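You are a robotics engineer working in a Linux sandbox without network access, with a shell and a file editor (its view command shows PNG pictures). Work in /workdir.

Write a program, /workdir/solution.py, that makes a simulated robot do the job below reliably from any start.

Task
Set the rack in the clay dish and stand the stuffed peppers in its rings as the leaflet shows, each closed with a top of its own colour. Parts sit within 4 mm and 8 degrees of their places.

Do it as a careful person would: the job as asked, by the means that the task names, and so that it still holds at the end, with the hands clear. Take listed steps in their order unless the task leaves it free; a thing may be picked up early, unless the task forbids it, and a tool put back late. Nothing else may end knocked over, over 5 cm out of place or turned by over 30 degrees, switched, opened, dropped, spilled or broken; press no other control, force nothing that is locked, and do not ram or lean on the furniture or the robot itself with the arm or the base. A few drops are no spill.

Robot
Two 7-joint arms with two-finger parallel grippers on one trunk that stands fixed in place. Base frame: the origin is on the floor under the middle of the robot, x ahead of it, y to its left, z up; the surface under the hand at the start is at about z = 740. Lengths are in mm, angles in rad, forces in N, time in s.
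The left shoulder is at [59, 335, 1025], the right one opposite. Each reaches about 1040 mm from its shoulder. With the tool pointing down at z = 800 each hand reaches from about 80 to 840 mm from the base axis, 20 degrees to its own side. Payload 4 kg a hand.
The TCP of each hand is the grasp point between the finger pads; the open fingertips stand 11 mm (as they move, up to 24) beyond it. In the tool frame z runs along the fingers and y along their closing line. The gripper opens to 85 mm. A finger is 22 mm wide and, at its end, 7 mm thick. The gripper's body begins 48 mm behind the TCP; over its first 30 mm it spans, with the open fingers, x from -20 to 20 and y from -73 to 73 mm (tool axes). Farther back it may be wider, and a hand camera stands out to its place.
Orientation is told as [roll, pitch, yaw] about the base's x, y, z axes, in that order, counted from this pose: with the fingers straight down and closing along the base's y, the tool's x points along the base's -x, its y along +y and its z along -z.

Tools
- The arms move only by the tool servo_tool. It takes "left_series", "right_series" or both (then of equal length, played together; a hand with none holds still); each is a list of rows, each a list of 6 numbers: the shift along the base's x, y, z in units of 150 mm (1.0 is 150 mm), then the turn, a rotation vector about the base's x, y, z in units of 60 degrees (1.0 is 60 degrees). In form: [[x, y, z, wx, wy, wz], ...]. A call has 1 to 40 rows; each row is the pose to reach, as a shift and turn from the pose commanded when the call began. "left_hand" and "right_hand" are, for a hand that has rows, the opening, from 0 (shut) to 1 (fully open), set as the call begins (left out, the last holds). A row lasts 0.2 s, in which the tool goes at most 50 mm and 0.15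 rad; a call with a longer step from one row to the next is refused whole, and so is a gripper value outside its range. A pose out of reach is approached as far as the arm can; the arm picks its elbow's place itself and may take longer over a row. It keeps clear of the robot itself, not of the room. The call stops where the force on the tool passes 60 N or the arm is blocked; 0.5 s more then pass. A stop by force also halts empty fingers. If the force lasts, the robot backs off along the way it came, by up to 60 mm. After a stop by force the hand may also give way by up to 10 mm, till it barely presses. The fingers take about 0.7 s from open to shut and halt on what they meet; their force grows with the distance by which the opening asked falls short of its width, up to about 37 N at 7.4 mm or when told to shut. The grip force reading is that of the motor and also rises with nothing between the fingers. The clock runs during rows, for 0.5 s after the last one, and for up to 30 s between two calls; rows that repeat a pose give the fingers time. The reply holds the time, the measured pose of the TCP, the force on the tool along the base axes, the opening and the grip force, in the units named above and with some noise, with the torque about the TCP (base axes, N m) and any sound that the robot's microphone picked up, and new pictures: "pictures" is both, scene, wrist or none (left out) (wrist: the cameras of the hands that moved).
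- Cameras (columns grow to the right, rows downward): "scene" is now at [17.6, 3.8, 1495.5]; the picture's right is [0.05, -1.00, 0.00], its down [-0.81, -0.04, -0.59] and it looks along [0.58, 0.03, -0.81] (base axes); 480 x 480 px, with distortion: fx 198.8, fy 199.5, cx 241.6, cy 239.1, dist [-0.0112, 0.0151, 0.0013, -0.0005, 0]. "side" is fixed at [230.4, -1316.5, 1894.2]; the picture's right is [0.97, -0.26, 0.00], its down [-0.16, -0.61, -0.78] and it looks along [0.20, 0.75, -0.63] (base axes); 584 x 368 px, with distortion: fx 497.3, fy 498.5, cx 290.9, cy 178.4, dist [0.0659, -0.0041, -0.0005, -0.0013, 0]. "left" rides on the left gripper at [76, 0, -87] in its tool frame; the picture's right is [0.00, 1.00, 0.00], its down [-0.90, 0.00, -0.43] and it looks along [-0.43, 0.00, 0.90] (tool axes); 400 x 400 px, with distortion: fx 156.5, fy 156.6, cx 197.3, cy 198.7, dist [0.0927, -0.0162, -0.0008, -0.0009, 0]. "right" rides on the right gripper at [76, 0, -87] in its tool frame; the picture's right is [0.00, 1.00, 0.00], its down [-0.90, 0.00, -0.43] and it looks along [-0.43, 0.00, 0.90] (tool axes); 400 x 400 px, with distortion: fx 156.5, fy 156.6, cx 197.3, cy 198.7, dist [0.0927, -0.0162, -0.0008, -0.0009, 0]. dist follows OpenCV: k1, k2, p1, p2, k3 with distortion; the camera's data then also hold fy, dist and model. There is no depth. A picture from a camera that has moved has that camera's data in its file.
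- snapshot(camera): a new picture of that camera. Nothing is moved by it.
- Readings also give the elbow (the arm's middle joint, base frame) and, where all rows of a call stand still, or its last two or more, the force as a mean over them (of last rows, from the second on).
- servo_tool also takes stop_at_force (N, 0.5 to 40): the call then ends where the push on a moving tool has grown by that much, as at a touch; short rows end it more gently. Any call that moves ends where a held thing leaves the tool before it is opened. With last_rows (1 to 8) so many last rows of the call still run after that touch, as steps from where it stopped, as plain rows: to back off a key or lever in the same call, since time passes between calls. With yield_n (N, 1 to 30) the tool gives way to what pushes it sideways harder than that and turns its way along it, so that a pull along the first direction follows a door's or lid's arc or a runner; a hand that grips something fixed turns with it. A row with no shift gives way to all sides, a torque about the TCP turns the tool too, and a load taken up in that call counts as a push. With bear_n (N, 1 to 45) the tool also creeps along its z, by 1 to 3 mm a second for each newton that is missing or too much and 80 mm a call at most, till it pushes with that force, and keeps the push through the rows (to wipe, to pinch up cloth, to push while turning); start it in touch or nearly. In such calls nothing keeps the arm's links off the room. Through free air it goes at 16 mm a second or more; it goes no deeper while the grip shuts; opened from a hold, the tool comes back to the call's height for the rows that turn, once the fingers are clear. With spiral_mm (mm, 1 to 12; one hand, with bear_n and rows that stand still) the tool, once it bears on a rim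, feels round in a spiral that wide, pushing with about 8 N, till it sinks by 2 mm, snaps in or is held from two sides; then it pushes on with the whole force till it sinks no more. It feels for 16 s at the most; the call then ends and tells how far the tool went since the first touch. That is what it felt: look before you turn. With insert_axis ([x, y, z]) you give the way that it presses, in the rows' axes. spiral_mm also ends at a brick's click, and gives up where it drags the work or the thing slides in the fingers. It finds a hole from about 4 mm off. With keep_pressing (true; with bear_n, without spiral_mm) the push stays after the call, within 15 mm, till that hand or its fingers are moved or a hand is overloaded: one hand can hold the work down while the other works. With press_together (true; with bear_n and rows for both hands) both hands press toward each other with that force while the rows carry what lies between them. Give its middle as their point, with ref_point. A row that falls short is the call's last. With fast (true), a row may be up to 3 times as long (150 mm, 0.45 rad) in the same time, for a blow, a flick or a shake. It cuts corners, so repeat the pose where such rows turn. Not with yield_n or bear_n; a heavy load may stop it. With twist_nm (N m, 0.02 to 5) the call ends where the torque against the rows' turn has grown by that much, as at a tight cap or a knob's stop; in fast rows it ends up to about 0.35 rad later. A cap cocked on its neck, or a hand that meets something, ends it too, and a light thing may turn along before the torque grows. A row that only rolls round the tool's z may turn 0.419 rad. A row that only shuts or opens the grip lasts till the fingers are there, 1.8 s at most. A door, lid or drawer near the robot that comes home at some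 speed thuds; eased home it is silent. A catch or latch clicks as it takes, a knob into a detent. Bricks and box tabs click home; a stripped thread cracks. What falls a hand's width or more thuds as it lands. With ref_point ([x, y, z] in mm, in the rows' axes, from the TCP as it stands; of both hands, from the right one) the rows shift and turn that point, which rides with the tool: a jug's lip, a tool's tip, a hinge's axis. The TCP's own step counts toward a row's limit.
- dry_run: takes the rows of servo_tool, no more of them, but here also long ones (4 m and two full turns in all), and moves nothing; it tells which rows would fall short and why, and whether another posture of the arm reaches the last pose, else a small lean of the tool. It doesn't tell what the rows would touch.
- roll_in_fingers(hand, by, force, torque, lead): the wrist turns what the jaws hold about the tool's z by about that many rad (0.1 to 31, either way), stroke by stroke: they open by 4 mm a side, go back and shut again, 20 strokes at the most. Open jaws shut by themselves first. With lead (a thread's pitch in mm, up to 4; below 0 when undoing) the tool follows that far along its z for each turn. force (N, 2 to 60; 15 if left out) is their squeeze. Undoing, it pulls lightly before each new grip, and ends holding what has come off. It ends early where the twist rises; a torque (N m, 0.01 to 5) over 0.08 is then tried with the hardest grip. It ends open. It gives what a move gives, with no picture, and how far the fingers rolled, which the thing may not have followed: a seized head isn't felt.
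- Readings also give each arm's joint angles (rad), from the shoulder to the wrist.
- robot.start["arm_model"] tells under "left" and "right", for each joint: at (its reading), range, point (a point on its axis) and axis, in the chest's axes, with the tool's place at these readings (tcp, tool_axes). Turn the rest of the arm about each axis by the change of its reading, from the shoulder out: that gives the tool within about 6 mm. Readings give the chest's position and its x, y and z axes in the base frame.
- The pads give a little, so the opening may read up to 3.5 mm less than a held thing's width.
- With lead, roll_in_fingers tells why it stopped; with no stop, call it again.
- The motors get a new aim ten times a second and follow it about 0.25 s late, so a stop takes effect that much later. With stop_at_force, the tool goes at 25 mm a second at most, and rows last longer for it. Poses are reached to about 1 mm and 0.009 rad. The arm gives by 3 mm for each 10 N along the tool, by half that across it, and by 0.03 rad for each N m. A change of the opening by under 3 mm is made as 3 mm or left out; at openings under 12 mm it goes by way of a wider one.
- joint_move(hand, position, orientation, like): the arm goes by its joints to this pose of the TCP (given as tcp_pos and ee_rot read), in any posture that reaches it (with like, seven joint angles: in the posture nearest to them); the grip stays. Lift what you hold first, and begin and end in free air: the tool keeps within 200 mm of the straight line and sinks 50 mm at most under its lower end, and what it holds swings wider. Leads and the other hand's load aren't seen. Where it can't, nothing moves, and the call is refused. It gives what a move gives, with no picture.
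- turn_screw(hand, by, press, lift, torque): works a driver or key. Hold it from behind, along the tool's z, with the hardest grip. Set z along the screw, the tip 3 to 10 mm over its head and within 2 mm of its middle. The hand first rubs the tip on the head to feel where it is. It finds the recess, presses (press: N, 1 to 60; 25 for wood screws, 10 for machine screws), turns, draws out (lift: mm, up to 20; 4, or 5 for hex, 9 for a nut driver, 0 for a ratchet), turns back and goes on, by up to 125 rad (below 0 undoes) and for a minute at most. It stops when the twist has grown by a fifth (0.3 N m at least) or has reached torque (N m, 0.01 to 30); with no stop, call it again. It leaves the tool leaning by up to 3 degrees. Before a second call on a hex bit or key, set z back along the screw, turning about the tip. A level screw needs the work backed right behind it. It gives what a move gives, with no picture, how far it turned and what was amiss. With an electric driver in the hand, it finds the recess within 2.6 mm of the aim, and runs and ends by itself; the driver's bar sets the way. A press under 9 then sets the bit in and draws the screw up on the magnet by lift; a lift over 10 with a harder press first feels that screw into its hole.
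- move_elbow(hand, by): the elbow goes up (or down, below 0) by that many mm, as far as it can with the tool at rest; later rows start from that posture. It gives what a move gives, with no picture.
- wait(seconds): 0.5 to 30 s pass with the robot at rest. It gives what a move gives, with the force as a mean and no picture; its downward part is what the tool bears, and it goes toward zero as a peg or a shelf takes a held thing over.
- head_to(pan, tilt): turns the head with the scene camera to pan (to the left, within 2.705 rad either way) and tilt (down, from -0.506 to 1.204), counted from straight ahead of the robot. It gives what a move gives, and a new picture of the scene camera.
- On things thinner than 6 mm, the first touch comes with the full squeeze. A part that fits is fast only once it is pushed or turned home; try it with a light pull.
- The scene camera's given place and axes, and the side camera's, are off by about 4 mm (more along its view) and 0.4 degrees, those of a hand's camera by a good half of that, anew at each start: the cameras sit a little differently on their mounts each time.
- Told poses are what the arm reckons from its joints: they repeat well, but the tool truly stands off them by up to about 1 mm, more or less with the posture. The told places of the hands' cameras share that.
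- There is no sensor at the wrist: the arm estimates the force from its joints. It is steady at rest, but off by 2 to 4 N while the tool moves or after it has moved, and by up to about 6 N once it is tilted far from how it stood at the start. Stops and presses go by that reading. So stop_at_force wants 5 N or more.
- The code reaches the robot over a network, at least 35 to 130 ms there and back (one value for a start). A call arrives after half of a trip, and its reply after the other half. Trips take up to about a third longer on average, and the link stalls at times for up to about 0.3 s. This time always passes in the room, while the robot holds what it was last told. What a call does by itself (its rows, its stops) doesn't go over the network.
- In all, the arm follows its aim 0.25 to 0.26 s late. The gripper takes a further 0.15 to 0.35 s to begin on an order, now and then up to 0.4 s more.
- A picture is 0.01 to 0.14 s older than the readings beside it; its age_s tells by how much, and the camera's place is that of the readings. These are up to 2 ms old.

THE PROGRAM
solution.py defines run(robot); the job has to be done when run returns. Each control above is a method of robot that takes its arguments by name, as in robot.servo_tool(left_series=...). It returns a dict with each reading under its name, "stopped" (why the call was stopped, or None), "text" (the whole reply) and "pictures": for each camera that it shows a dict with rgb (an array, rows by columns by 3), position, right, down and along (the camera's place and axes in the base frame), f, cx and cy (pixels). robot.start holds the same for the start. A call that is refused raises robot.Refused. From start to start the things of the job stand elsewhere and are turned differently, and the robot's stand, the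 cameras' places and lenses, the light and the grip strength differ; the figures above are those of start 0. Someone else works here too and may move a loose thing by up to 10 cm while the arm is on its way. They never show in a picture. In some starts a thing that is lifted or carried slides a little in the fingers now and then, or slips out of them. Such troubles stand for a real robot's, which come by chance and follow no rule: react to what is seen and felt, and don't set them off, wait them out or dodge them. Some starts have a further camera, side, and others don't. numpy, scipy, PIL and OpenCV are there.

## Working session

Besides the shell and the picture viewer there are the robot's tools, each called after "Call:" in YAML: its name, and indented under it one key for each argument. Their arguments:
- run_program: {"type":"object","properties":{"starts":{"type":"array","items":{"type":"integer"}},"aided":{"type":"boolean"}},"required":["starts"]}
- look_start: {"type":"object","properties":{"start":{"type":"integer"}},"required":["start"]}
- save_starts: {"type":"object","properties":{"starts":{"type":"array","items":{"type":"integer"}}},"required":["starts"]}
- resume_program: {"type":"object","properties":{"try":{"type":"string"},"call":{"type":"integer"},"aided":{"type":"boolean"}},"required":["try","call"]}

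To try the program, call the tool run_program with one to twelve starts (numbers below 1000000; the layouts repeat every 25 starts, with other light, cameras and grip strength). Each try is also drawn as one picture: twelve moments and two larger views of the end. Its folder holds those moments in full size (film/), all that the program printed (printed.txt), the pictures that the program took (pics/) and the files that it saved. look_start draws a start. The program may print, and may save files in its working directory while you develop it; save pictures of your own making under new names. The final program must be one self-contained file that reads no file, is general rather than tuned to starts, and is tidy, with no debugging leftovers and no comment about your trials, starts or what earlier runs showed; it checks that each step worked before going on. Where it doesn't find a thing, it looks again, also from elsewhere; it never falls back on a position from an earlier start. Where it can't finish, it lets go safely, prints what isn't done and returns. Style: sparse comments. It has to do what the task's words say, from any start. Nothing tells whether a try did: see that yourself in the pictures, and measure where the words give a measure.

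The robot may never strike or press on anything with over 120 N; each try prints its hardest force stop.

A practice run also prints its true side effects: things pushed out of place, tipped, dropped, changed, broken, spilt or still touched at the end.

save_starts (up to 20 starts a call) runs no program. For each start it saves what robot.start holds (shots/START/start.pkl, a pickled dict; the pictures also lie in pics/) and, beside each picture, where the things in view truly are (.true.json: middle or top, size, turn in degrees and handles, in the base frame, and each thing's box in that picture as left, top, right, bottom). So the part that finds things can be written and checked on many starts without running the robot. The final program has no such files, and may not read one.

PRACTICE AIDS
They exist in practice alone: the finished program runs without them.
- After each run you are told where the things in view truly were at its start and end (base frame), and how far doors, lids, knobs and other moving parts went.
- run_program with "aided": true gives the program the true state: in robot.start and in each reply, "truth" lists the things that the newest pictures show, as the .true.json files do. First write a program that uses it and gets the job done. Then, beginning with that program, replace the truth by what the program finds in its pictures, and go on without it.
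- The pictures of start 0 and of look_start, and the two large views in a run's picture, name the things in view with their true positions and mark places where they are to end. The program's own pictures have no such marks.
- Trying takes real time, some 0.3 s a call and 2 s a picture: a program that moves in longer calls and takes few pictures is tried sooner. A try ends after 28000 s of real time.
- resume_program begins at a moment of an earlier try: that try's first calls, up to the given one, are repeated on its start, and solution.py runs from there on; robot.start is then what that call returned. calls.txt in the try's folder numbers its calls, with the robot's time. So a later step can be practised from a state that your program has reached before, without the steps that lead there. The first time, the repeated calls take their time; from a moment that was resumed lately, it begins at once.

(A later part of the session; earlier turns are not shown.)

```bash
cd /workdir && cat src/c2_round.py src/c3_big.py
```

```text
# ---------------------------------------------------------------- peppers and tops

STALK, BARE = 4, 5
PARTS = {'body': lathe(PEPPER), 'plug': lathe(PLUG, 16), 'disc': lathe(DISC), 'calyx': lathe(CALYX, 16), 'stem': lathe(STEM, 16),
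         'dish': np.vstack([rounded_box(118 - inset, 106 - inset, 20, z, 300) for inset, z in ((2, 2.7), (0, 6), (0, 35.5), (1.2, 38.3))])}


def parts(view, thing):
    """The convex parts of a thing from back to front: name, label and points."""
    if thing.kind == 'dish':
        return [('dish', BARE, apply(thing.T, PARTS['dish']))]
    eye = apply(inv(thing.T), view.eye)
    label = COLOURS.index(thing.colour) + 1
    if thing.kind == 'top':
        order = [('plug', BARE), ('disc', label), ('calyx', STALK), ('stem', STALK)][::1 if eye[2] > 10 else -1]
        return [(name, mark, apply(thing.T, PARTS[name])) for name, mark in order]
    found = [('body', label, apply(thing.T, PARTS['body']))]
    if eye[2] - 60 > .35 * norm(eye[:2]):
        mouth = circle(19.1, 59.5, 36)
        mouth[(mouth[:, :2] * (eye - mouth)[:, :2]).sum(1) < 0, 2] = 56.
        found.append(('mouth', BARE, apply(thing.T, mouth)))
    return found


def blinds(kind):
    """The dish's wall or the rack's grips in small convex pieces, which may hide a pepper or a top."""
    if kind == 'rack':
        return [np.array(list(itertools.product((x - 7, x + 7), (-26, 26), (62, 76))), float) for x in (-109, 109)]
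    rings = [rounded_box(118 - inset, 106 - inset, 20, z, 40) for inset, z in ((0, 0), (0, 40), (6, 40))]
    return [np.vstack([ring[[k - 1, k]] for ring in rings]) for k in range(len(rings[0]))]


BLINDS = {kind: blinds(kind) for kind in ('dish', 'rack')}


def draw(view, things):
    """Label and distance pictures of the things."""
    pieces = []
    for thing in things:
        if thing.kind in BLINDS:
            pieces += [(norm(points.mean(0) - view.eye), BARE, points) for points in (apply(thing.T, b) for b in BLINDS[thing.kind])]
        elif view.shows(thing) > 0:
            pieces += [(norm(thing.middle - view.eye), label, points) for _, label, points in parts(view, thing)]
    labels, depth = np.zeros(view.clear.shape, np.uint8), np.full(view.clear.shape, 1e4, np.float32)
    for distance, label, points in sorted(pieces, key=lambda piece: -piece[0]):
        pixels = view.project(points)
        if abs(pixels).max() < 900:
            paint(labels, pixels, label)
            paint(depth, pixels, float(distance))
    return labels, depth


def grown(mask, size):
    return cv2.dilate(mask.astype(np.uint8), cv2.getStructuringElement(cv2.MORPH_ELLIPSE, (2 * size + 1,) * 2)) > 0


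class Sight:
    """A view together with the things already known to be in it."""

    def __init__(self, view, known):
        self.view = view
        labels, depth = draw(view, known)
        self.depth = cv2.erode(depth, np.ones((3, 3))) * view.clear
        self.free = np.stack([~grown((labels == k + 1) | (labels == STALK), 2) for k in range(len(COLOURS))], -1).astype(np.float32)
        self.spare = view.vivid * self.free

    def overlap(self, thing):
        """Areas in mm2: where the thing should show its colours, where it does, and colour that spills round it."""
        view, size = self.view, self.view.pixel_size(thing.middle)
        corner = np.round(view.project(thing.middle) - 75 / size).clip(0).astype(int)
        box = tuple(slice(corner[k], corner[k] + int(150 / size)) for k in (1, 0))
        seen = self.depth[box] > norm(thing.middle - view.eye)
        if not seen.any():
            return np.zeros(3)
        labels = np.zeros(seen.shape, np.uint8)
        for _, label, points in parts(view, thing):
            paint(labels, view.project(points), label, np.float32(corner))
        own = COLOURS.index(thing.colour)
        due = met = 0
        for label, shown in ((own + 1, view.vivid[box][..., own]), (STALK, view.maps['olive'][box])):
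            core = cv2.blur(np.float32(labels == label), (5, 5)) ** 2 * (labels == label) * seen * ~view.glare[box]
            due, met = due + core.sum(), met + (core * cv2.dilate(shown, np.ones((3, 3)))).sum()
        around = grown(labels > 0, int(8 / size) + 1) & ~grown((labels > 0) & (labels != BARE), 1) & seen
        return np.array([due, met, self.spare[box][around, own].sum()]) * size ** 2

    def scan(self, points, normals, reach, margin):
        """Steps in pixels across the points, the pixels there, and whether nothing hides them."""
        steps = np.arange(-round(2 * reach) - margin, round(2 * reach) + margin + 1) / 2
        rays = self.view.project(points)[:, None] + steps[:, None] * normals[:, None]
        return steps, rays, sample(self.depth, rays) > norm(points - self.view.eye)[:, None] - 15

    def borders(self, points, normals, colour, reach):
        """Where the colour ends, across each point of an outline."""
        steps, rays, seen = self.scan(points, normals, reach, 6)
        rgb, shade = sample(self.view.rgb, rays), sample(self.view.maps[colour], rays)
        light = rgb.sum(2) + 60
        tint = rgb / light[..., None]
        contrast = .4 * norm(rgb[:, 8:-4] - rgb[:, 4:-8]) / light[:, 6:-6] + norm(tint[:, 8:-4] - tint[:, 4:-8])
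        inside = np.max([shade[:, k:k - 12] for k in (0, 2, 4)], 0)
        step = (inside - (shade[:, 10:-2] + shade[:, 12:]) / 2).clip(0)
        response = contrast * step * (seen[:, 2:-10] & seen[:, 10:-2]) * np.exp(-.5 * (steps[6:-6] / reach) ** 2)
        offset, strength = peak(response, steps[6:-6])
        keep = seen[:, len(steps) // 2]
        return points[keep], normals[keep], offset[keep], ramp(strength[keep], .008, .04)

    def wires(self, points, normals, reach, size):
        """Where a grey wire runs, across each point."""
        side = int(2 * (2.5 / size + 1.5))
        steps, rays, seen = self.scan(points, normals, reach, side)
        steel = cv2.blur(sample(self.view.steel, rays), (side // 2 | 1, 1))
        ridge = steel[:, side:-side] - np.maximum(steel[:, :-2 * side], steel[:, 2 * side:])
        response = ridge * (seen[:, :-2 * side] & seen[:, 2 * side:]) * np.exp(-.5 * (steps[side:-side] / reach) ** 2)
        offset, strength = peak(response, steps[side:-side])
        keep = seen[:, len(steps) // 2]
        return points[keep], normals[keep], offset[keep], ramp(strength[keep], .005, .035)

    def edges(self, thing, window):
        """Points of the thing's edges, their directions across in the picture, the offsets found and their weights."""
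        view, size = self.view, self.view.pixel_size(thing.middle)
        reach = window / size + 2
        if thing.kind == 'rack':
            points = apply(thing.T, WIRES)
            along = view.project(apply(thing.T, WIRES + WIRE_WAYS)) - view.project(points)
            return self.wires(points, right_of(along), reach, size)
        found, pieces = [(np.empty((0, 3)), np.empty((0, 2)), [], [])], parts(view, thing)
        for k, (name, label, solid) in enumerate(pieces):
            points, normals = outline(view, solid, {'calyx': 16, 'stem': 20, 'dish': 120}.get(name, 36))
            local, beyond = abs(apply(inv(thing.T), points)), view.project(points) + normals
            keep = local[:, 1] > 38 if name == 'dish' else np.full(len(points), name != 'plug')
            if name in ('body', 'disc'):
                keep &= sample(self.free, beyond)[:, label - 1] > .5
            if label == STALK:
                for other in (other for j, (_, mark, other) in enumerate(pieces) if j > k or (j < k and mark == STALK)):
                    hull = cv2.convexHull(np.float32(view.project(other)))
                    keep &= [cv2.pointPolygonTest(hull, pixel.tolist(), True) < -.5 for pixel in beyond]
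            if keep.any():
                found.append(self.borders(points[keep], normals[keep] * (-1 if name == 'mouth' else 1),
                                          'stalk' if label == STALK else thing.colour, reach))
        return [np.concatenate(column) for column in zip(*found)]


def outline(view, points, count):
    """Evenly spaced points on the outline of a convex part, and their outward directions in the picture."""
    pixels = view.project(points)
    order = cv2.convexHull(np.float32(pixels), returnPoints=False)[:, 0]
    order = np.r_[order, order[0]]
    run = np.r_[0, np.cumsum(norm(np.diff(pixels[order], axis=0)) + 1e-6)]
    at = (np.arange(count) + .5) * run[-1] / count
    chosen = np.stack([np.interp(at, run, points[order, k]) for k in range(3)], 1)
    ring = view.project(chosen)
    return chosen, -right_of(np.roll(ring, -1, 0) - np.roll(ring, 1, 0))


def fit(thing, sights, windows, spread):
    """Moves the thing onto the edges that the pictures show; returns the share of its outline that found one.

    spread tells how far off it may be: sideways, in height, in tilt and in turn about the upright.
    A seventh unknown takes up the blur and glare that shift all edges alike.
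    """
    stiffness = 1 / np.array([*spread, .6])[[0, 0, 1, 2, 2, 3, 4]] ** 2
    moved, support = np.zeros(7), 0.
    for window in windows:
        middle, rows = thing.middle, []
        for sight in sights:
            points, normals, offset, weight = sight.edges(thing, window)
            pixels = sight.view.project(points)
            slope = np.stack([((sight.view.project(points + e) - pixels) * normals).sum(1) for e in np.eye(3)], 1)
            size = 1 / (norm(slope) + 1e-6)
            rows.append(np.c_[unit(slope), np.cross(points - middle, unit(slope)), size, offset * size, weight,
                              np.hypot(.5, .45 * size)])
        rows = np.vstack(rows)
        if len(rows) < 6:
            return 0.
        J, (offset, weight, noise) = rows[:, :7], rows[:, 7:].T
        change = np.zeros(7)
        for scale in (window / 2, window / 4, window / 6):
            error = offset - J @ change
            W = weight / noise ** 2 / (1 + (error / np.maximum(scale, noise)) ** 2) / 4
            change = np.linalg.solve((J.T * W) @ J + np.diag(stiffness), (J.T * W) @ offset - stiffness * moved)
        moved[:6] += change[:6]
        thing.T = pose(middle + change[:3], change[3:6]) @ pose(-middle) @ thing.T
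        support = np.mean(weight * (abs(offset - J @ change) < 2.2 * noise))
    return support


def likeness(thing, sights):
    due, met, spill = np.sum([sight.overlap(thing) for sight in sights], 0)
    return met / (due + spill + 30)


def attitudes(kind):
    """Directions in which a loose pepper or top may point."""
    leans = (.7, 1.45, 2.3) if kind == 'pepper' else (.7, 1.4, 2.1)
    return [UP, -UP] + [apply(yawed(a) @ pitched(lean), UP) for lean in leans for a in np.arange(8) * np.pi / 4]


def explain(point, colour, kinds, sights):
    """The pepper or top that best explains a patch of colour at the point, and a mark for it."""
    best = (0., None)
    for kind in kinds:
        guesses = [Thing(kind, colour, axis_pose(point - axis * MIDDLES[kind], axis)) for axis in attitudes(kind)]
        marks = [likeness(guess, sights[:4]) for guess in guesses]
        if max(marks) < .25:
            continue
        for k in {0, *np.argsort(marks)[-4:]}:
            support = fit(guesses[k], sights, (12, 8, 5, 3, 2), (20, 15, .5, 1))
            best = max(best, (.6 * likeness(guesses[k], sights) + .4 * support, guesses[k]), key=lambda pair: pair[0])
    return best


def search(views, known, wanted, low, high):
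    """Things of the wanted kinds and colours within a box, besides the known ones; the likeliest come first."""
    grid = np.stack(np.meshgrid(*[np.arange(a, b, 7.) for a, b in zip(low, high)], indexing='ij'), -1).reshape(-1, 1, 3)
    pixels = [np.float32(view.project(grid)) for view in views]
    found = []
    for colour in {colour for _, colour in wanted}:
        kinds = [kind for kind in ('pepper', 'top') if (kind, colour) in wanted]
        untried, votes = np.ones(len(grid), bool), None
        for _ in range(25):
            if votes is None:
                sights = [Sight(view, known + [thing for _, thing in found]) for view in views]
                votes = vote(sights, pixels, grid, COLOURS.index(colour))
            point = grid[np.argmax(votes * untried), 0]
            if (votes * untried).max() < .3:
                break
            near = sorted((s for s in sights if s.view.shows(Thing('top', colour, pose(point))) > .5),
                          key=lambda s: norm(s.view.eye - point))
            mark, thing = explain(point, colour, kinds, near[:6]) if len(near) > 1 else (0, None)
            untried &= norm((grid[:, 0] - point) * (1, 1, .5)) > 22
            if mark > .5 and all(norm(thing.middle - other.middle) > 22 for other in known + [t for _, t in found] if other.colour in COLOURS):
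                found.append((mark, thing))
                votes = None
    return sorted(found, key=lambda pair: -pair[0])


def vote(sights, pixels, grid, channel):
    """How well the pictures agree that something of the colour, not yet known, is at each grid point."""
    total = count = 0
    for sight, at in zip(sights, pixels):
        view, rows = sight.view, at.reshape(-1, 2)
        blur = 7 * view.lens['f'] / (view.eye[2] - BOARD)
        spare = cv2.GaussianBlur(sight.spare[..., channel] * view.clear, (0, 0), blur)
        seen = map_coordinates(sight.depth, rows.T[::-1], order=0) > norm(grid[:, 0] - view.eye)
        total, count = total + seen * np.sqrt(map_coordinates(spare, rows.T[::-1], order=0)), count + seen
    return total / (count + .7) * (count > 1)


# ---------------------------------------------------------------- dish and rack

CELL = 3.


def stencil(kind, yaw):
    """The dish or the rack from above: one layer for each cue, zero in sum."""
    def layer(shapes, width):
        canvas = np.zeros((121, 121), np.uint8)
        pixels = [np.round((apply(yawed(yaw), shape)[:, 1::-1] / CELL + 60) * 8).astype(np.int32) for shape in shapes]
        for shape in pixels:
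            if width:
                cv2.polylines(canvas, [shape], True, 255, width, cv2.LINE_AA, 3)
            else:
                cv2.fillConvexPoly(canvas, shape, 255, cv2.LINE_AA, 3)
        sharp = cv2.GaussianBlur(np.float32(canvas), (0, 0), .7)
        sharp -= cv2.GaussianBlur(sharp, (0, 0), 3 if width == 1 else 5)
        return sharp / abs(sharp).sum()

    if kind == 'dish':
        return [layer([rounded_box(118, 106, 20, 0, 300), rounded_box(132, 33, 2, 0, 300)], 0)]
    return [layer(LOOPS, 1), layer([line((x, -20, 0), (x, 20, 0), 100) for x in (-109, 109)], 4)]


def cues(kind, view):
    """What marks the dish or the rack in a picture, and how far above the foot."""
    if kind == 'dish':
        return [(view.maps['clay'], 40)]
    light = np.log(view.rgb.max(2) + 10)
    wire = cv2.morphologyEx(view.steel, cv2.MORPH_TOPHAT, np.ones((7, 7)))
    grip = ramp(cv2.morphologyEx(light, cv2.MORPH_BLACKHAT, np.ones((23, 23))), .2, .7) * ramp(view.steel, .55, .75)
    return [(ramp(wire, .02, .12), RING_HEIGHT), (.25 * grip, 69)]


def find_large(kind, views, known, low, high):
    """The dish or the rack with its foot within a box, and the share of its edges that the pictures show."""
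    xs, ys = (np.arange(a - 150, b + 150, CELL) for a, b in zip(low[:2], high[:2]))
    plane = np.stack(np.meshgrid(xs, ys, [0.], indexing='ij'), -1)[:, :, 0]
    layers = [cues(kind, view) for view in views]
    stencils = [(yaw, stencil(kind, yaw)) for yaw in np.radians(np.arange(0, 180, 3))]
    guesses = []
    for z in np.arange(low[2], high[2] + 1, 6 if kind == 'rack' else 12):
        flats = []
        for k, (_, height) in enumerate(layers[0]):
            pixels = [view.project(plane + (z + height) * UP) for view in views]
            weights = [sample(view.clear, at) * (300 / norm(plane + z * UP - view.eye)) ** 4 for view, at in zip(views, pixels)]
            total = sum(sample(layer[k][0], at) * weight for layer, at, weight in zip(layers, pixels, weights))
            flats.append(np.float32(total / (sum(weights) + .02)))
        for yaw, kernels in stencils:
            match = sum(cv2.filter2D(flat, -1, kernel) for flat, kernel in zip(flats, kernels))[50:-50, 50:-50]
            i, j = np.unravel_index(match.argmax(), match.shape)
            guesses.append((match[i, j], (xs[i + 50], ys[j + 50], z), yaw))
    sights, tried, best = [Sight(view, known) for view in views], [], (0., None)
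    for _, at, yaw in sorted(guesses, reverse=True):
        if len(tried) < 6 and all(norm(np.subtract(at, a)) > 10 or abs(wrap(2 * (yaw - b))) > .3 for a, b in tried):
            tried.append((at, yaw))
            thing = Thing(kind, 'clay' if kind == 'dish' else 'wire', pose(at) @ yawed(yaw))
            near = sorted((s for s in sights if s.view.shows(thing) > .4), key=lambda s: norm(s.view.eye - at))[:4]
            if near:
                best = max(best, (fit(thing, near, (10, 8, 6, 4, 3, 2), (15, 15, .15, .15)), thing), key=lambda pair: pair[0])
    return best
```

```bash
cd /workdir && cat src/c4_scene.py src/d_arm.py src/e_plan.py
```

```text
# ---------------------------------------------------------------- what is where

NEEDED = Counter((kind, colour) for kind in ('pepper', 'top') for colour, _ in PATTERN)

# How far a thing may be off its believed pose: sideways, in height, in tilt and in turn.
LOOSE, STANDING, HELD = (8, 8, .15, .1), (4, .3, .002, .1), (2.5, 4, .03, .05)

# A thing whose measured tilt and height are within these of a level surface stands flat on it.
FLAT = {'dish': (.06, 8), 'rack': (.025, 2.5), 'pepper': (.18, 6), 'top': (.12, 5)}


class Scene:
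    """The believed poses of the dish, the rack, the peppers and the tops."""

    def __init__(self):
        self.dish = self.rack = None
        self.parts = []
        self.spots = []
        self.phantoms = []

    @property
    def things(self):
        return [thing for thing in (self.dish, self.rack) if thing] + self.parts

    def missing(self):
        return NEEDED - Counter((part.kind, part.colour) for part in self.parts)

    def forget(self, thing):
        self.parts = [part for part in self.parts if part is not thing]
        if thing is self.rack:
            self.rack = None

    def cloud(self, start, end, reach, but=None):
        """Surface points of the things that lie near a stretch, seen from above."""
        points = np.vstack([np.empty((0, 3))] + [thing.hull for thing in self.things if thing is not but])
        way, off = (end - start)[:2], (points - start)[:, :2]
        return points[norm(off - np.outer((off @ way / (way @ way + 1e-6)).clip(0, 1), way)) < reach]

    def ceiling(self, start, end, but=None):
        return self.cloud(start, end, 170, but)[:, 2].max(initial=BOARD + 40)

    def rack_place(self):
        return raised(self.dish.T, DISH_FLOOR)

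    def ring(self, k):
        return self.rack.T @ pose(ring_place(PATTERN[k][1]))

    def pepper_place(self, k):
        return self.ring(k)

    def top_place(self, pepper):
        return raised(pepper.T, TOP_SEAT)

    def rack_seated(self):
        local = inv(self.rack_place()) @ self.rack.T
        return norm(local[:2, 3]) < 12 and local[2, 3] < 3 and tilt(local) < .035

    def sitting(self, kind, colour, place, lean):
        for part in self.parts:
            if (part.kind, part.colour) == (kind, colour) and tilt(inv(place) @ part.T) < lean:
                off = part.middle - apply(place, (0, 0, MIDDLES[kind]))
                if norm(off[:2]) < 6.5 and abs(off[2]) < 7:
                    return part

    def pepper_in(self, k):
        return self.sitting('pepper', PATTERN[k][0], self.ring(k), .25)

    def top_on(self, k):
        pepper = self.pepper_in(k)
        return pepper and self.sitting('top', pepper.colour, raised(pepper.T, TOP_SEAT), .15)

    def seated(self):
        rings = range(len(PATTERN)) if self.rack and self.rack_seated() else []
        return [part for k in rings for part in (self.pepper_in(k), self.top_on(k)) if part]

    def in_dish(self, thing):
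        return (abs(apply(inv(self.dish.T), thing.middle)[:2]) < (122, 110)).all()

    def sights(self, thing, views):
        others = [other for other in self.things if other is not thing]
        near = sorted((view for view in views if view.shows(thing) > .35), key=lambda view: norm(view.eye - thing.middle))
        return [Sight(view, others) for view in near[:4]]

    def track(self, thing, views, spread=None, limit=8.):
        """Refits a thing and returns a mark for the fit; zero if the views do not show it within the limit of where it was believed to be."""
        trial, sights = Thing(thing.kind, thing.colour, thing.T), self.sights(thing, views)
        if not sights:
            return 0.
        mark = fit(trial, sights, (6, 4, 3, 2), spread or (STANDING if tilt(thing.T) < .01 else LOOSE))
        if thing.colour in COLOURS:
            mark = .4 * mark + .6 * likeness(trial, sights)
        if mark < .52 or norm((trial.middle - thing.middle) * (1, 1, .5)) > limit:
            return 0.
        thing.T = trial.T
        return mark

    def still_there(self, thing, view, limit):
        before = thing.T
        found = self.track(thing, [view], HELD, limit)
        thing.T = before
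        return found

    def confirm_place(self, thing, place, view):
        """Measures the place for a held thing once more; False if it is not as it was."""
        if thing.kind == 'top':
            return self.track(min(self.seated(), key=lambda part: norm(part.middle - place[:3, 3])), [view], limit=5)
        return self.track(self.dish, [view], limit=6) and (thing.kind == 'rack' or self.track(self.rack, [view], limit=5))

    def gone(self, part, views):
        due, met, _ = np.sum([np.zeros(3)] + [sight.overlap(part) for sight in self.sights(part, views)], 0)
        return due > 150 and met < .4 * due

    def level(self, thing, views):
        """Refits a thing as standing flat, if it seems to."""
        floors = [self.rack_place()[2, 3]] if thing.kind != 'dish' and self.in_dish(thing) else [TABLE, BOARD]
        floor = min(floors, key=lambda z: abs(z - thing.T[2, 3]))
        if tilt(thing.T) < FLAT[thing.kind][0] and abs(floor - thing.T[2, 3]) < FLAT[thing.kind][1]:
            thing.T = pose((*thing.middle[:2], floor)) @ yawed(heading(thing.T[:3, 0]))
            self.track(thing, views)

    def measure(self, thing, views):
        """Finds a thing's pose afresh from close views; False if it is not there."""
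        if thing is self.dish:
            return self.follow_dish(views)
        mark = self.track(thing, views, LOOSE, 15)
        if thing.colour in COLOURS and mark < .8:
            other, found = explain(thing.middle, thing.colour, [thing.kind], self.sights(thing, views))
            if other > mark + .08:
                mark, thing.T = other, found.T
        if mark > .6:
            self.level(thing, views)
        return mark > .6

    def follow_dish(self, views):
        """Brings the dish up to date; if it was moved, what it holds has gone along."""
        if self.dish and self.track(self.dish, views):
            return True
        support, found = find_large('dish', views, [], (450, -450, TABLE), (920, 650, BOARD))
        if support < .6:
            return False
        self.level(found, views)
        if self.dish:
            found.T = found.T @ yawed(np.pi * (found.T[:3, 0] @ self.dish.T[:3, 0] < 0))
            for thing in [thing for thing in self.things[1:] if self.in_dish(thing)]:
                thing.T = found.T @ inv(self.dish.T) @ thing.T
        self.dish = found
        return True

    def update(self, views, least):
        """Drops what is no longer in its place and searches for all that is missing."""
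        if not self.follow_dish(views):
            return
        self.parts = [part for part in self.parts if not self.gone(part, views)]
        if not self.rack or not (self.seated() or self.track(self.rack, views, LOOSE)):
            support, found = find_large('rack', views, self.parts, (400, -450, TABLE), (950, 650, BOARD + 30))
            self.rack = found if support > .6 else None
        high = BOARD + (95 if any(self.in_dish(part) for part in self.parts) else 45)
        for mark, part in search(views, self.things, set(self.missing()), (300, -680, TABLE + 8), (980, 720, high)):
            doubtful = mark < .66 and any(norm(part.middle - phantom) < 25 for phantom in self.phantoms)
            if mark > least and not doubtful and (part.kind, part.colour) in self.missing():
                self.parts.append(part)

    def note_spot(self, thing):
        """Remembers a place where something has stood flat."""
        level = min(TABLE, BOARD, key=lambda z: abs(z - thing.T[2, 3]))
        if thing.kind != 'top' and tilt(thing.T) < .12 and abs(level - thing.T[2, 3]) < 5 and not self.in_dish(thing):
            self.spots.append(np.array([*thing.middle[:2], level]))

    def free_spots(self, part):
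        """Places where the part may be set aside, with a cost for each: the less sure and the farther, the higher."""
        foot = np.array([*part.middle[:2], min(TABLE, BOARD, key=lambda z: abs(z - part.hull[:, 2].min()))])
        spots = [(0, spot) for spot in self.spots] + [(3, foot)] * (not self.in_dish(part))
        free = [(doubt + norm(spot - foot) / 200 + norm(spot - self.dish.middle) / 200, spot) for doubt, spot in spots
                if not len(self.cloud(spot, spot, 42, part))]
        return sorted(free, key=lambda pair: pair[0])[:4]

# ---------------------------------------------------------------- arms

WRIST, UPPER_ARM, FOREARM = 309.4, 420.8, 314.4
EASY = [0, .2, 0, 1.8, 0, 1.05, 0]


def hand_pose(at, azimuth, lean):
    """Fingers down and leaning towards the azimuth, with the camera on that side."""
    return pose(at) @ yawed(azimuth) @ pitched(-lean) @ FLIP


def swing_and_twist(T):
    down = T[:3, 2]
    swing = unit(np.cross(-UP, down)) * np.arccos(np.clip(-down[2], -1, 1))
    return swing, heading((pose(turn=-swing) @ T)[:3, 0])


class Arm:
    def __init__(self, robot, name):
        self.robot, self.name = robot, name
        self.side = 1 if name == 'left' else -1
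        model = robot.start['arm_model'][name]
        self.shoulder = np.array(model['point'][1]) + robot.start['chest position']
        self.read(robot.start)
        self.aim = self.T
        roll = robot.start[name + '_joint angles'][6] * np.sign(np.dot(model['axis'][6], UP))
        self.twist = self.twist_near(self.T, roll)
        self.correction = np.eye(4)

    def read(self, reply):
        self.reply = reply
        self.T = pose(reply[self.name + '_tcp_pos'], Rotation.from_euler('xyz', reply[self.name + '_ee_rot']).as_rotvec())
        self.T = self.T @ np.diag([-1., 1., -1., 1.])
        self.opening = reply[self.name + '_opening']
        self.squeeze = reply[self.name + '_finger_force']

    def twist_near(self, T, roll=0.):
        """The hand's turn about the upright, counted so that the last joint stays near that roll."""
        straight = heading(T[:3, 3] - self.shoulder) + roll
        return straight + wrap(swing_and_twist(T)[1] - straight)

    def strain(self, T):
        """How awkward a pose is for the arm; infinite if out of reach."""
        arm = T[:3, 3] - WRIST * T[:3, 2] - self.shoulder
        length = norm(arm)
        if not 275 < length < 722 or arm[0] < 60:
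            return np.inf
        along = (UPPER_ARM ** 2 - FOREARM ** 2 + length ** 2) / (2 * length)
        elbow = unit(arm) * along + unit(UP - unit(arm) * unit(arm)[2]) * np.sqrt(UPPER_ARM ** 2 - along ** 2)
        forearm = unit(arm - elbow)
        bend = np.arctan2(T[:3, 2] @ np.cross(unit(np.cross(UP, arm)), forearm), T[:3, 2] @ forearm)
        roll = abs(wrap(swing_and_twist(T)[1] - heading(arm)))
        if bend > 1.95 or roll > 2.5:
            return np.inf
        stretch = max(length - 670, 330 - length, 0)
        return .3 * roll ** 2 + (stretch / 40) ** 2 + min(max(.65 - bend, 0) / .14, 4.5) ** 2

    def contorted(self):
        joints = self.reply[self.name + '_joint angles']
        return joints[5] < 0 or max(abs(joints[0]), abs(joints[2]), abs(joints[4])) > 1.8

    def path(self, goals, step):
        poses, start, twist = [], self.aim, self.twist
        for goal in goals:
            swings = swing_and_twist(start)[0], swing_and_twist(goal)[0]
            turn = self.twist_near(goal) - twist
            shift = goal[:3, 3] - start[:3, 3]
            count = int(max(norm(shift) / step, np.hypot(norm(swings[1] - swings[0]), turn) / .125)) + 1
            for k in np.arange(1, count + 1) / count:
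                poses.append(pose(start[:3, 3] + k * shift, swings[0] + k * (swings[1] - swings[0])) @ yawed(twist + k * turn) @ FLIP)
            start, twist = goal, twist + turn
        return poses

    def rows(self, poses):
        return [[float(v) for v in (*(T[:3, 3] - self.aim[:3, 3]) / 150,
                                    *Rotation.from_matrix(T[:3, :3] @ self.aim[:3, :3].T).as_rotvec() / (np.pi / 3))] for T in poses]

    def go(self, *goals, step=45., grip=None, rest=0, **options):
        """Moves through the goals and tells whether the hand got there."""
        poses = self.path(goals or [self.aim], step)
        poses += poses[-1:] * rest
        if grip is not None:
            options[self.name + '_hand'] = grip / 85
        while poses:
            part, poses = poses[:22], poses[22:]
            self.read(self.robot.servo_tool(**{self.name + '_series': self.rows(part)}, **options))
            arrived = not self.reply['stopped'] and norm(self.T[:3, 3] - part[-1][:3, 3]) < 4
            self.aim = part[-1] if arrived else self.T
            self.twist += wrap(swing_and_twist(self.aim)[1] - self.twist)
            if not arrived:
                return False
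        return True

    def home(self):
        """Goes to a high pose in the arm's easiest posture."""
        goal = hand_pose((450, 260 * self.side, 1000), 0, .1)
        try:
            self.read(self.robot.joint_move(hand=self.name, position=goal[:3, 3].tolist(), orientation=[0, .1, np.pi], like=EASY))
            self.aim, self.twist = self.T, self.twist_near(self.T)
        except self.robot.Refused:
            self.go(goal)

    def picture(self):
        return self.robot.snapshot(camera=self.name)['pictures'][self.name]

    def look(self):
        return View(self.picture(), self.correction, self.opening)

    def holds(self, grip):
        return self.opening > grip.ask + .5 and self.squeeze > 2.5


# ---------------------------------------------------------------- planning

# Height of the grasp on the thing, reach of the fingertips past it, width there, and the openings to come, hold and let go.
Grip = namedtuple('Grip', 'height over width wide ask free')
SHOULDER, WAIST = Grip(47, 12, 47.5, 66, 43, 58), Grip(35, 8, 45, 66, 40.5, 58)
BY_STEM, BY_RIM = Grip(28, 7.5, 9.6, 36, 7, 25), Grip(8, 6, 40, 58, 36, 52)
SPOKE = Grip(RING_HEIGHT, 12, 26.4, 50, 18, 50)

Plan = namedtuple('Plan', 'cost arm grip spin hold')

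# Tilts at which a part may be let go: a pepper stands or lies, a top rights itself.
RESTS = {'pepper': (0, 1.45, -1.45), 'top': (0, .35, -.35, .7, -.7)}

# The leaflet leans back from about this line on the table.
LEAFLET_X = 860.


def holds(thing):
    """Ways to hold a thing: cost, grip and the hand's pose in the thing's frame."""
    def hold(grip, at, azimuth, lean):
        return hand_pose(at + grip.height * UP, azimuth, lean) @ pose((0, 0, grip.over - fingertip(grip.width)))

    if thing.kind == 'rack':
        return [(6 * lean ** 2, SPOKE, hold(SPOKE, ring_place(bearing) / 2, np.radians(bearing + side), lean))
                for bearing in (0, 60, 120) for side in (-90, 90) for lean in (0, .15, .3, .4)]
    usual, other = (SHOULDER, WAIST) if thing.kind == 'pepper' else (BY_STEM, BY_RIM)
    leans = np.arange(-20, 20) * .16
    ways = [(4 * (lean - .48) ** 2, usual, lean) for lean in leans if -.05 - tilt(thing.T) < lean < .85]
    if tilt(thing.T) > 1:
        ways += [(5, other, lean) for lean in leans]
    return [(cost, grip, hold(grip, 0, 0, lean)) for cost, grip, lean in ways if grip is not BY_STEM or lean > -.85]


def spins(thing):
    """Turns about its own axis that leave a thing looking the same."""
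    count = 2 if thing.kind == 'rack' else 24
    return [yawed(2 * np.pi * k / count) for k in range(count)]


def hover(T, distance):
    """The pose from which the open fingers come straight down round the thing."""
    return pose(distance * unit(UP - T[:3, 1] * T[2, 1])) @ T


def leaflet_cost(corners):
    return (max((corners[:, 0] - LEAFLET_X - corners[:, 2] + TABLE).max() + 15, 0) / 20) ** 2


class Planner:
    def __init__(self, scene):
        self.scene = scene
        self.failed = []

    def cost(self, arm, T, grip, opening, cloud, ground):
        """How poor a pose of the hand is for gripping or letting go."""
        lean = np.arccos(np.clip(-T[2, 2], -1, 1))
        if lean > 1.05:
            return np.inf
        corners = hand_corners(grip.width)
        heights = apply(T, corners)[:, 2] - ground
        body = heights[corners[:, 2] < -40].min()
        cost = max(arm.strain(T), arm.strain(raised(T, 80))) if heights.min() > 1.5 and body > 12 else np.inf
        gap = min(hand_gap(hover(T, h), opening, cloud) for h in (0, 18, 40)) if cost < np.inf else 0
        if gap < 1.5:
            return np.inf
        cost += (max(9 - gap, 0) / 3) ** 2 + (max(35 - body, 0) / 12) ** 2 + (max(lean - .7, 0) / .2) ** 2 + 8 * T[2, 1] ** 2
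        cost += sum(6 for F in self.failed if norm(F[:3, 3] - T[:3, 3]) < 25 and np.trace(F[:3, :3].T @ T[:3, :3]) > 2.75)
        return cost + leaflet_cost(apply(T, corners))

    def sites(self, thing, goal, grip, hold, tilted):
        """Where the thing can be let go: cost, the place and the thing's attitude there."""
        if goal:
            return [(0, goal(), np.eye(4))]
        found = []
        for rest in RESTS.get(thing.kind, ()):
            low = apply(pitched(rest), HULLS[thing.kind])[:, 2].min()
            drop = max(low + 3 - apply(pitched(rest) @ hold, hand_corners(grip.width))[:, 2].min(), 0)
            if drop < 10 and (rest == 0 or abs(rest) < tilted - .8):
                attitude = pose(-apply(pitched(rest), (0, 0, MIDDLES[thing.kind])) * (1, 1, 0) + (drop - low) * UP) @ pitched(rest)
                found += [(cost + (drop / 4) ** 2 + 6 * rest ** 2, pose(spot), attitude) for cost, spot in self.scene.free_spots(thing)]
        return found

    def placing(self, arm, thing, goal, grip, hold, tilted):
        """The best way to set a held thing down: cost, the place and the thing's pose on it."""
        options = [(np.inf, None, None)]
        for cost, place, attitude in sorted(self.sites(thing, goal, grip, hold, tilted), key=lambda site: site[0]):
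            if cost < options[0][0]:
                cloud = self.scene.cloud(place[:3, 3], place[:3, 3], 200, thing)
                options += [(cost + self.cost(arm, place @ spin @ attitude @ hold, grip, grip.free, cloud, place[2, 3]), place, spin @ attitude)
                            for spin in spins(thing)]
                options.sort(key=lambda option: option[0])
        return options[0]

    def plan(self, arms, thing, goal):
        """The best way to take a thing to its goal, or to a free spot if it has none; the first arm is preferred."""
        cloud, ground = self.scene.cloud(thing.middle, thing.middle, 200, thing), max(thing.hull[:, 2].min(), TABLE)
        if thing.kind == 'rack':
            cloud = np.vstack([cloud, thing.hull[HULLS['rack'][:, 2] > RING_HEIGHT + 5]])
        picks = []
        for (rank, arm), (cost, grip, hold) in itertools.product(enumerate(arms), holds(thing)):
            picks.append(min((Plan(rank + cost + self.cost(arm, thing.T @ spin @ hold, grip, grip.wide, cloud, ground), arm, grip, spin, hold)
                              for spin in spins(thing)), key=lambda plan: plan.cost))
        best = Plan(np.inf, *[None] * 4)
        for pick in sorted(picks, key=lambda plan: plan.cost):
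            if pick.cost < best.cost:
                cost = pick.cost + self.placing(pick.arm, thing, goal, pick.grip, pick.hold, tilt(thing.T))[0]
                best = min(best, pick._replace(cost=cost), key=lambda plan: plan.cost)
        return best

    def vantages(self, arm, thing, count):
        """Hand poses from which the camera sees the thing slantwise and from well separated sides."""
        middle = thing.middle
        rise = self.scene.ceiling(middle, middle) + (140 if thing.colour in COLOURS else 190) - middle[2]
        cloud = self.scene.cloud(middle, middle, 120, thing) - middle
        options = []
        for bearing, slant in itertools.product(np.arange(12) * np.pi / 6, (.8, .4)):
            way = np.array([slant * np.cos(bearing), slant * np.sin(bearing), 1])
            hidden = (norm(np.cross(cloud, unit(way)))[cloud @ way > 15] < 14).sum()
            base = min(hidden / 4, 4) + 1.5 * ((slant < .6) == (thing.colour in COLOURS))
            for turn, lean in itertools.product((-1.2, -.6, 0, .6, 1.2), (.1, .45, .8)):
                T = hand_pose((0, 0, 0), heading(middle - arm.shoulder) + turn, lean)
                T[:3, 3] = middle + rise * way - apply(T, MOUNT[:3, 3])
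                x, y, z = apply(inv(T @ MOUNT), middle)
                off = np.hypot(x / .8, (y + .4 * z) / .4) / max(z, 1)
                if off < 1:
                    options.append((base + off ** 2 + arm.strain(T) + leaflet_cost(apply(T, hand_corners(85))), bearing, T))
        chosen = []
        for _ in range(count):
            best = min(options, key=lambda option: option[0] + sum(12 * max(np.cos(option[1] - b), 0) ** 2 for _, b, _ in chosen),
                       default=(np.inf,))
            chosen += [best] * bool(best[0] < np.inf)
        return sorted((T for _, _, T in chosen), key=lambda T: norm(T[:3, 3] - arm.aim[:3, 3]))
```

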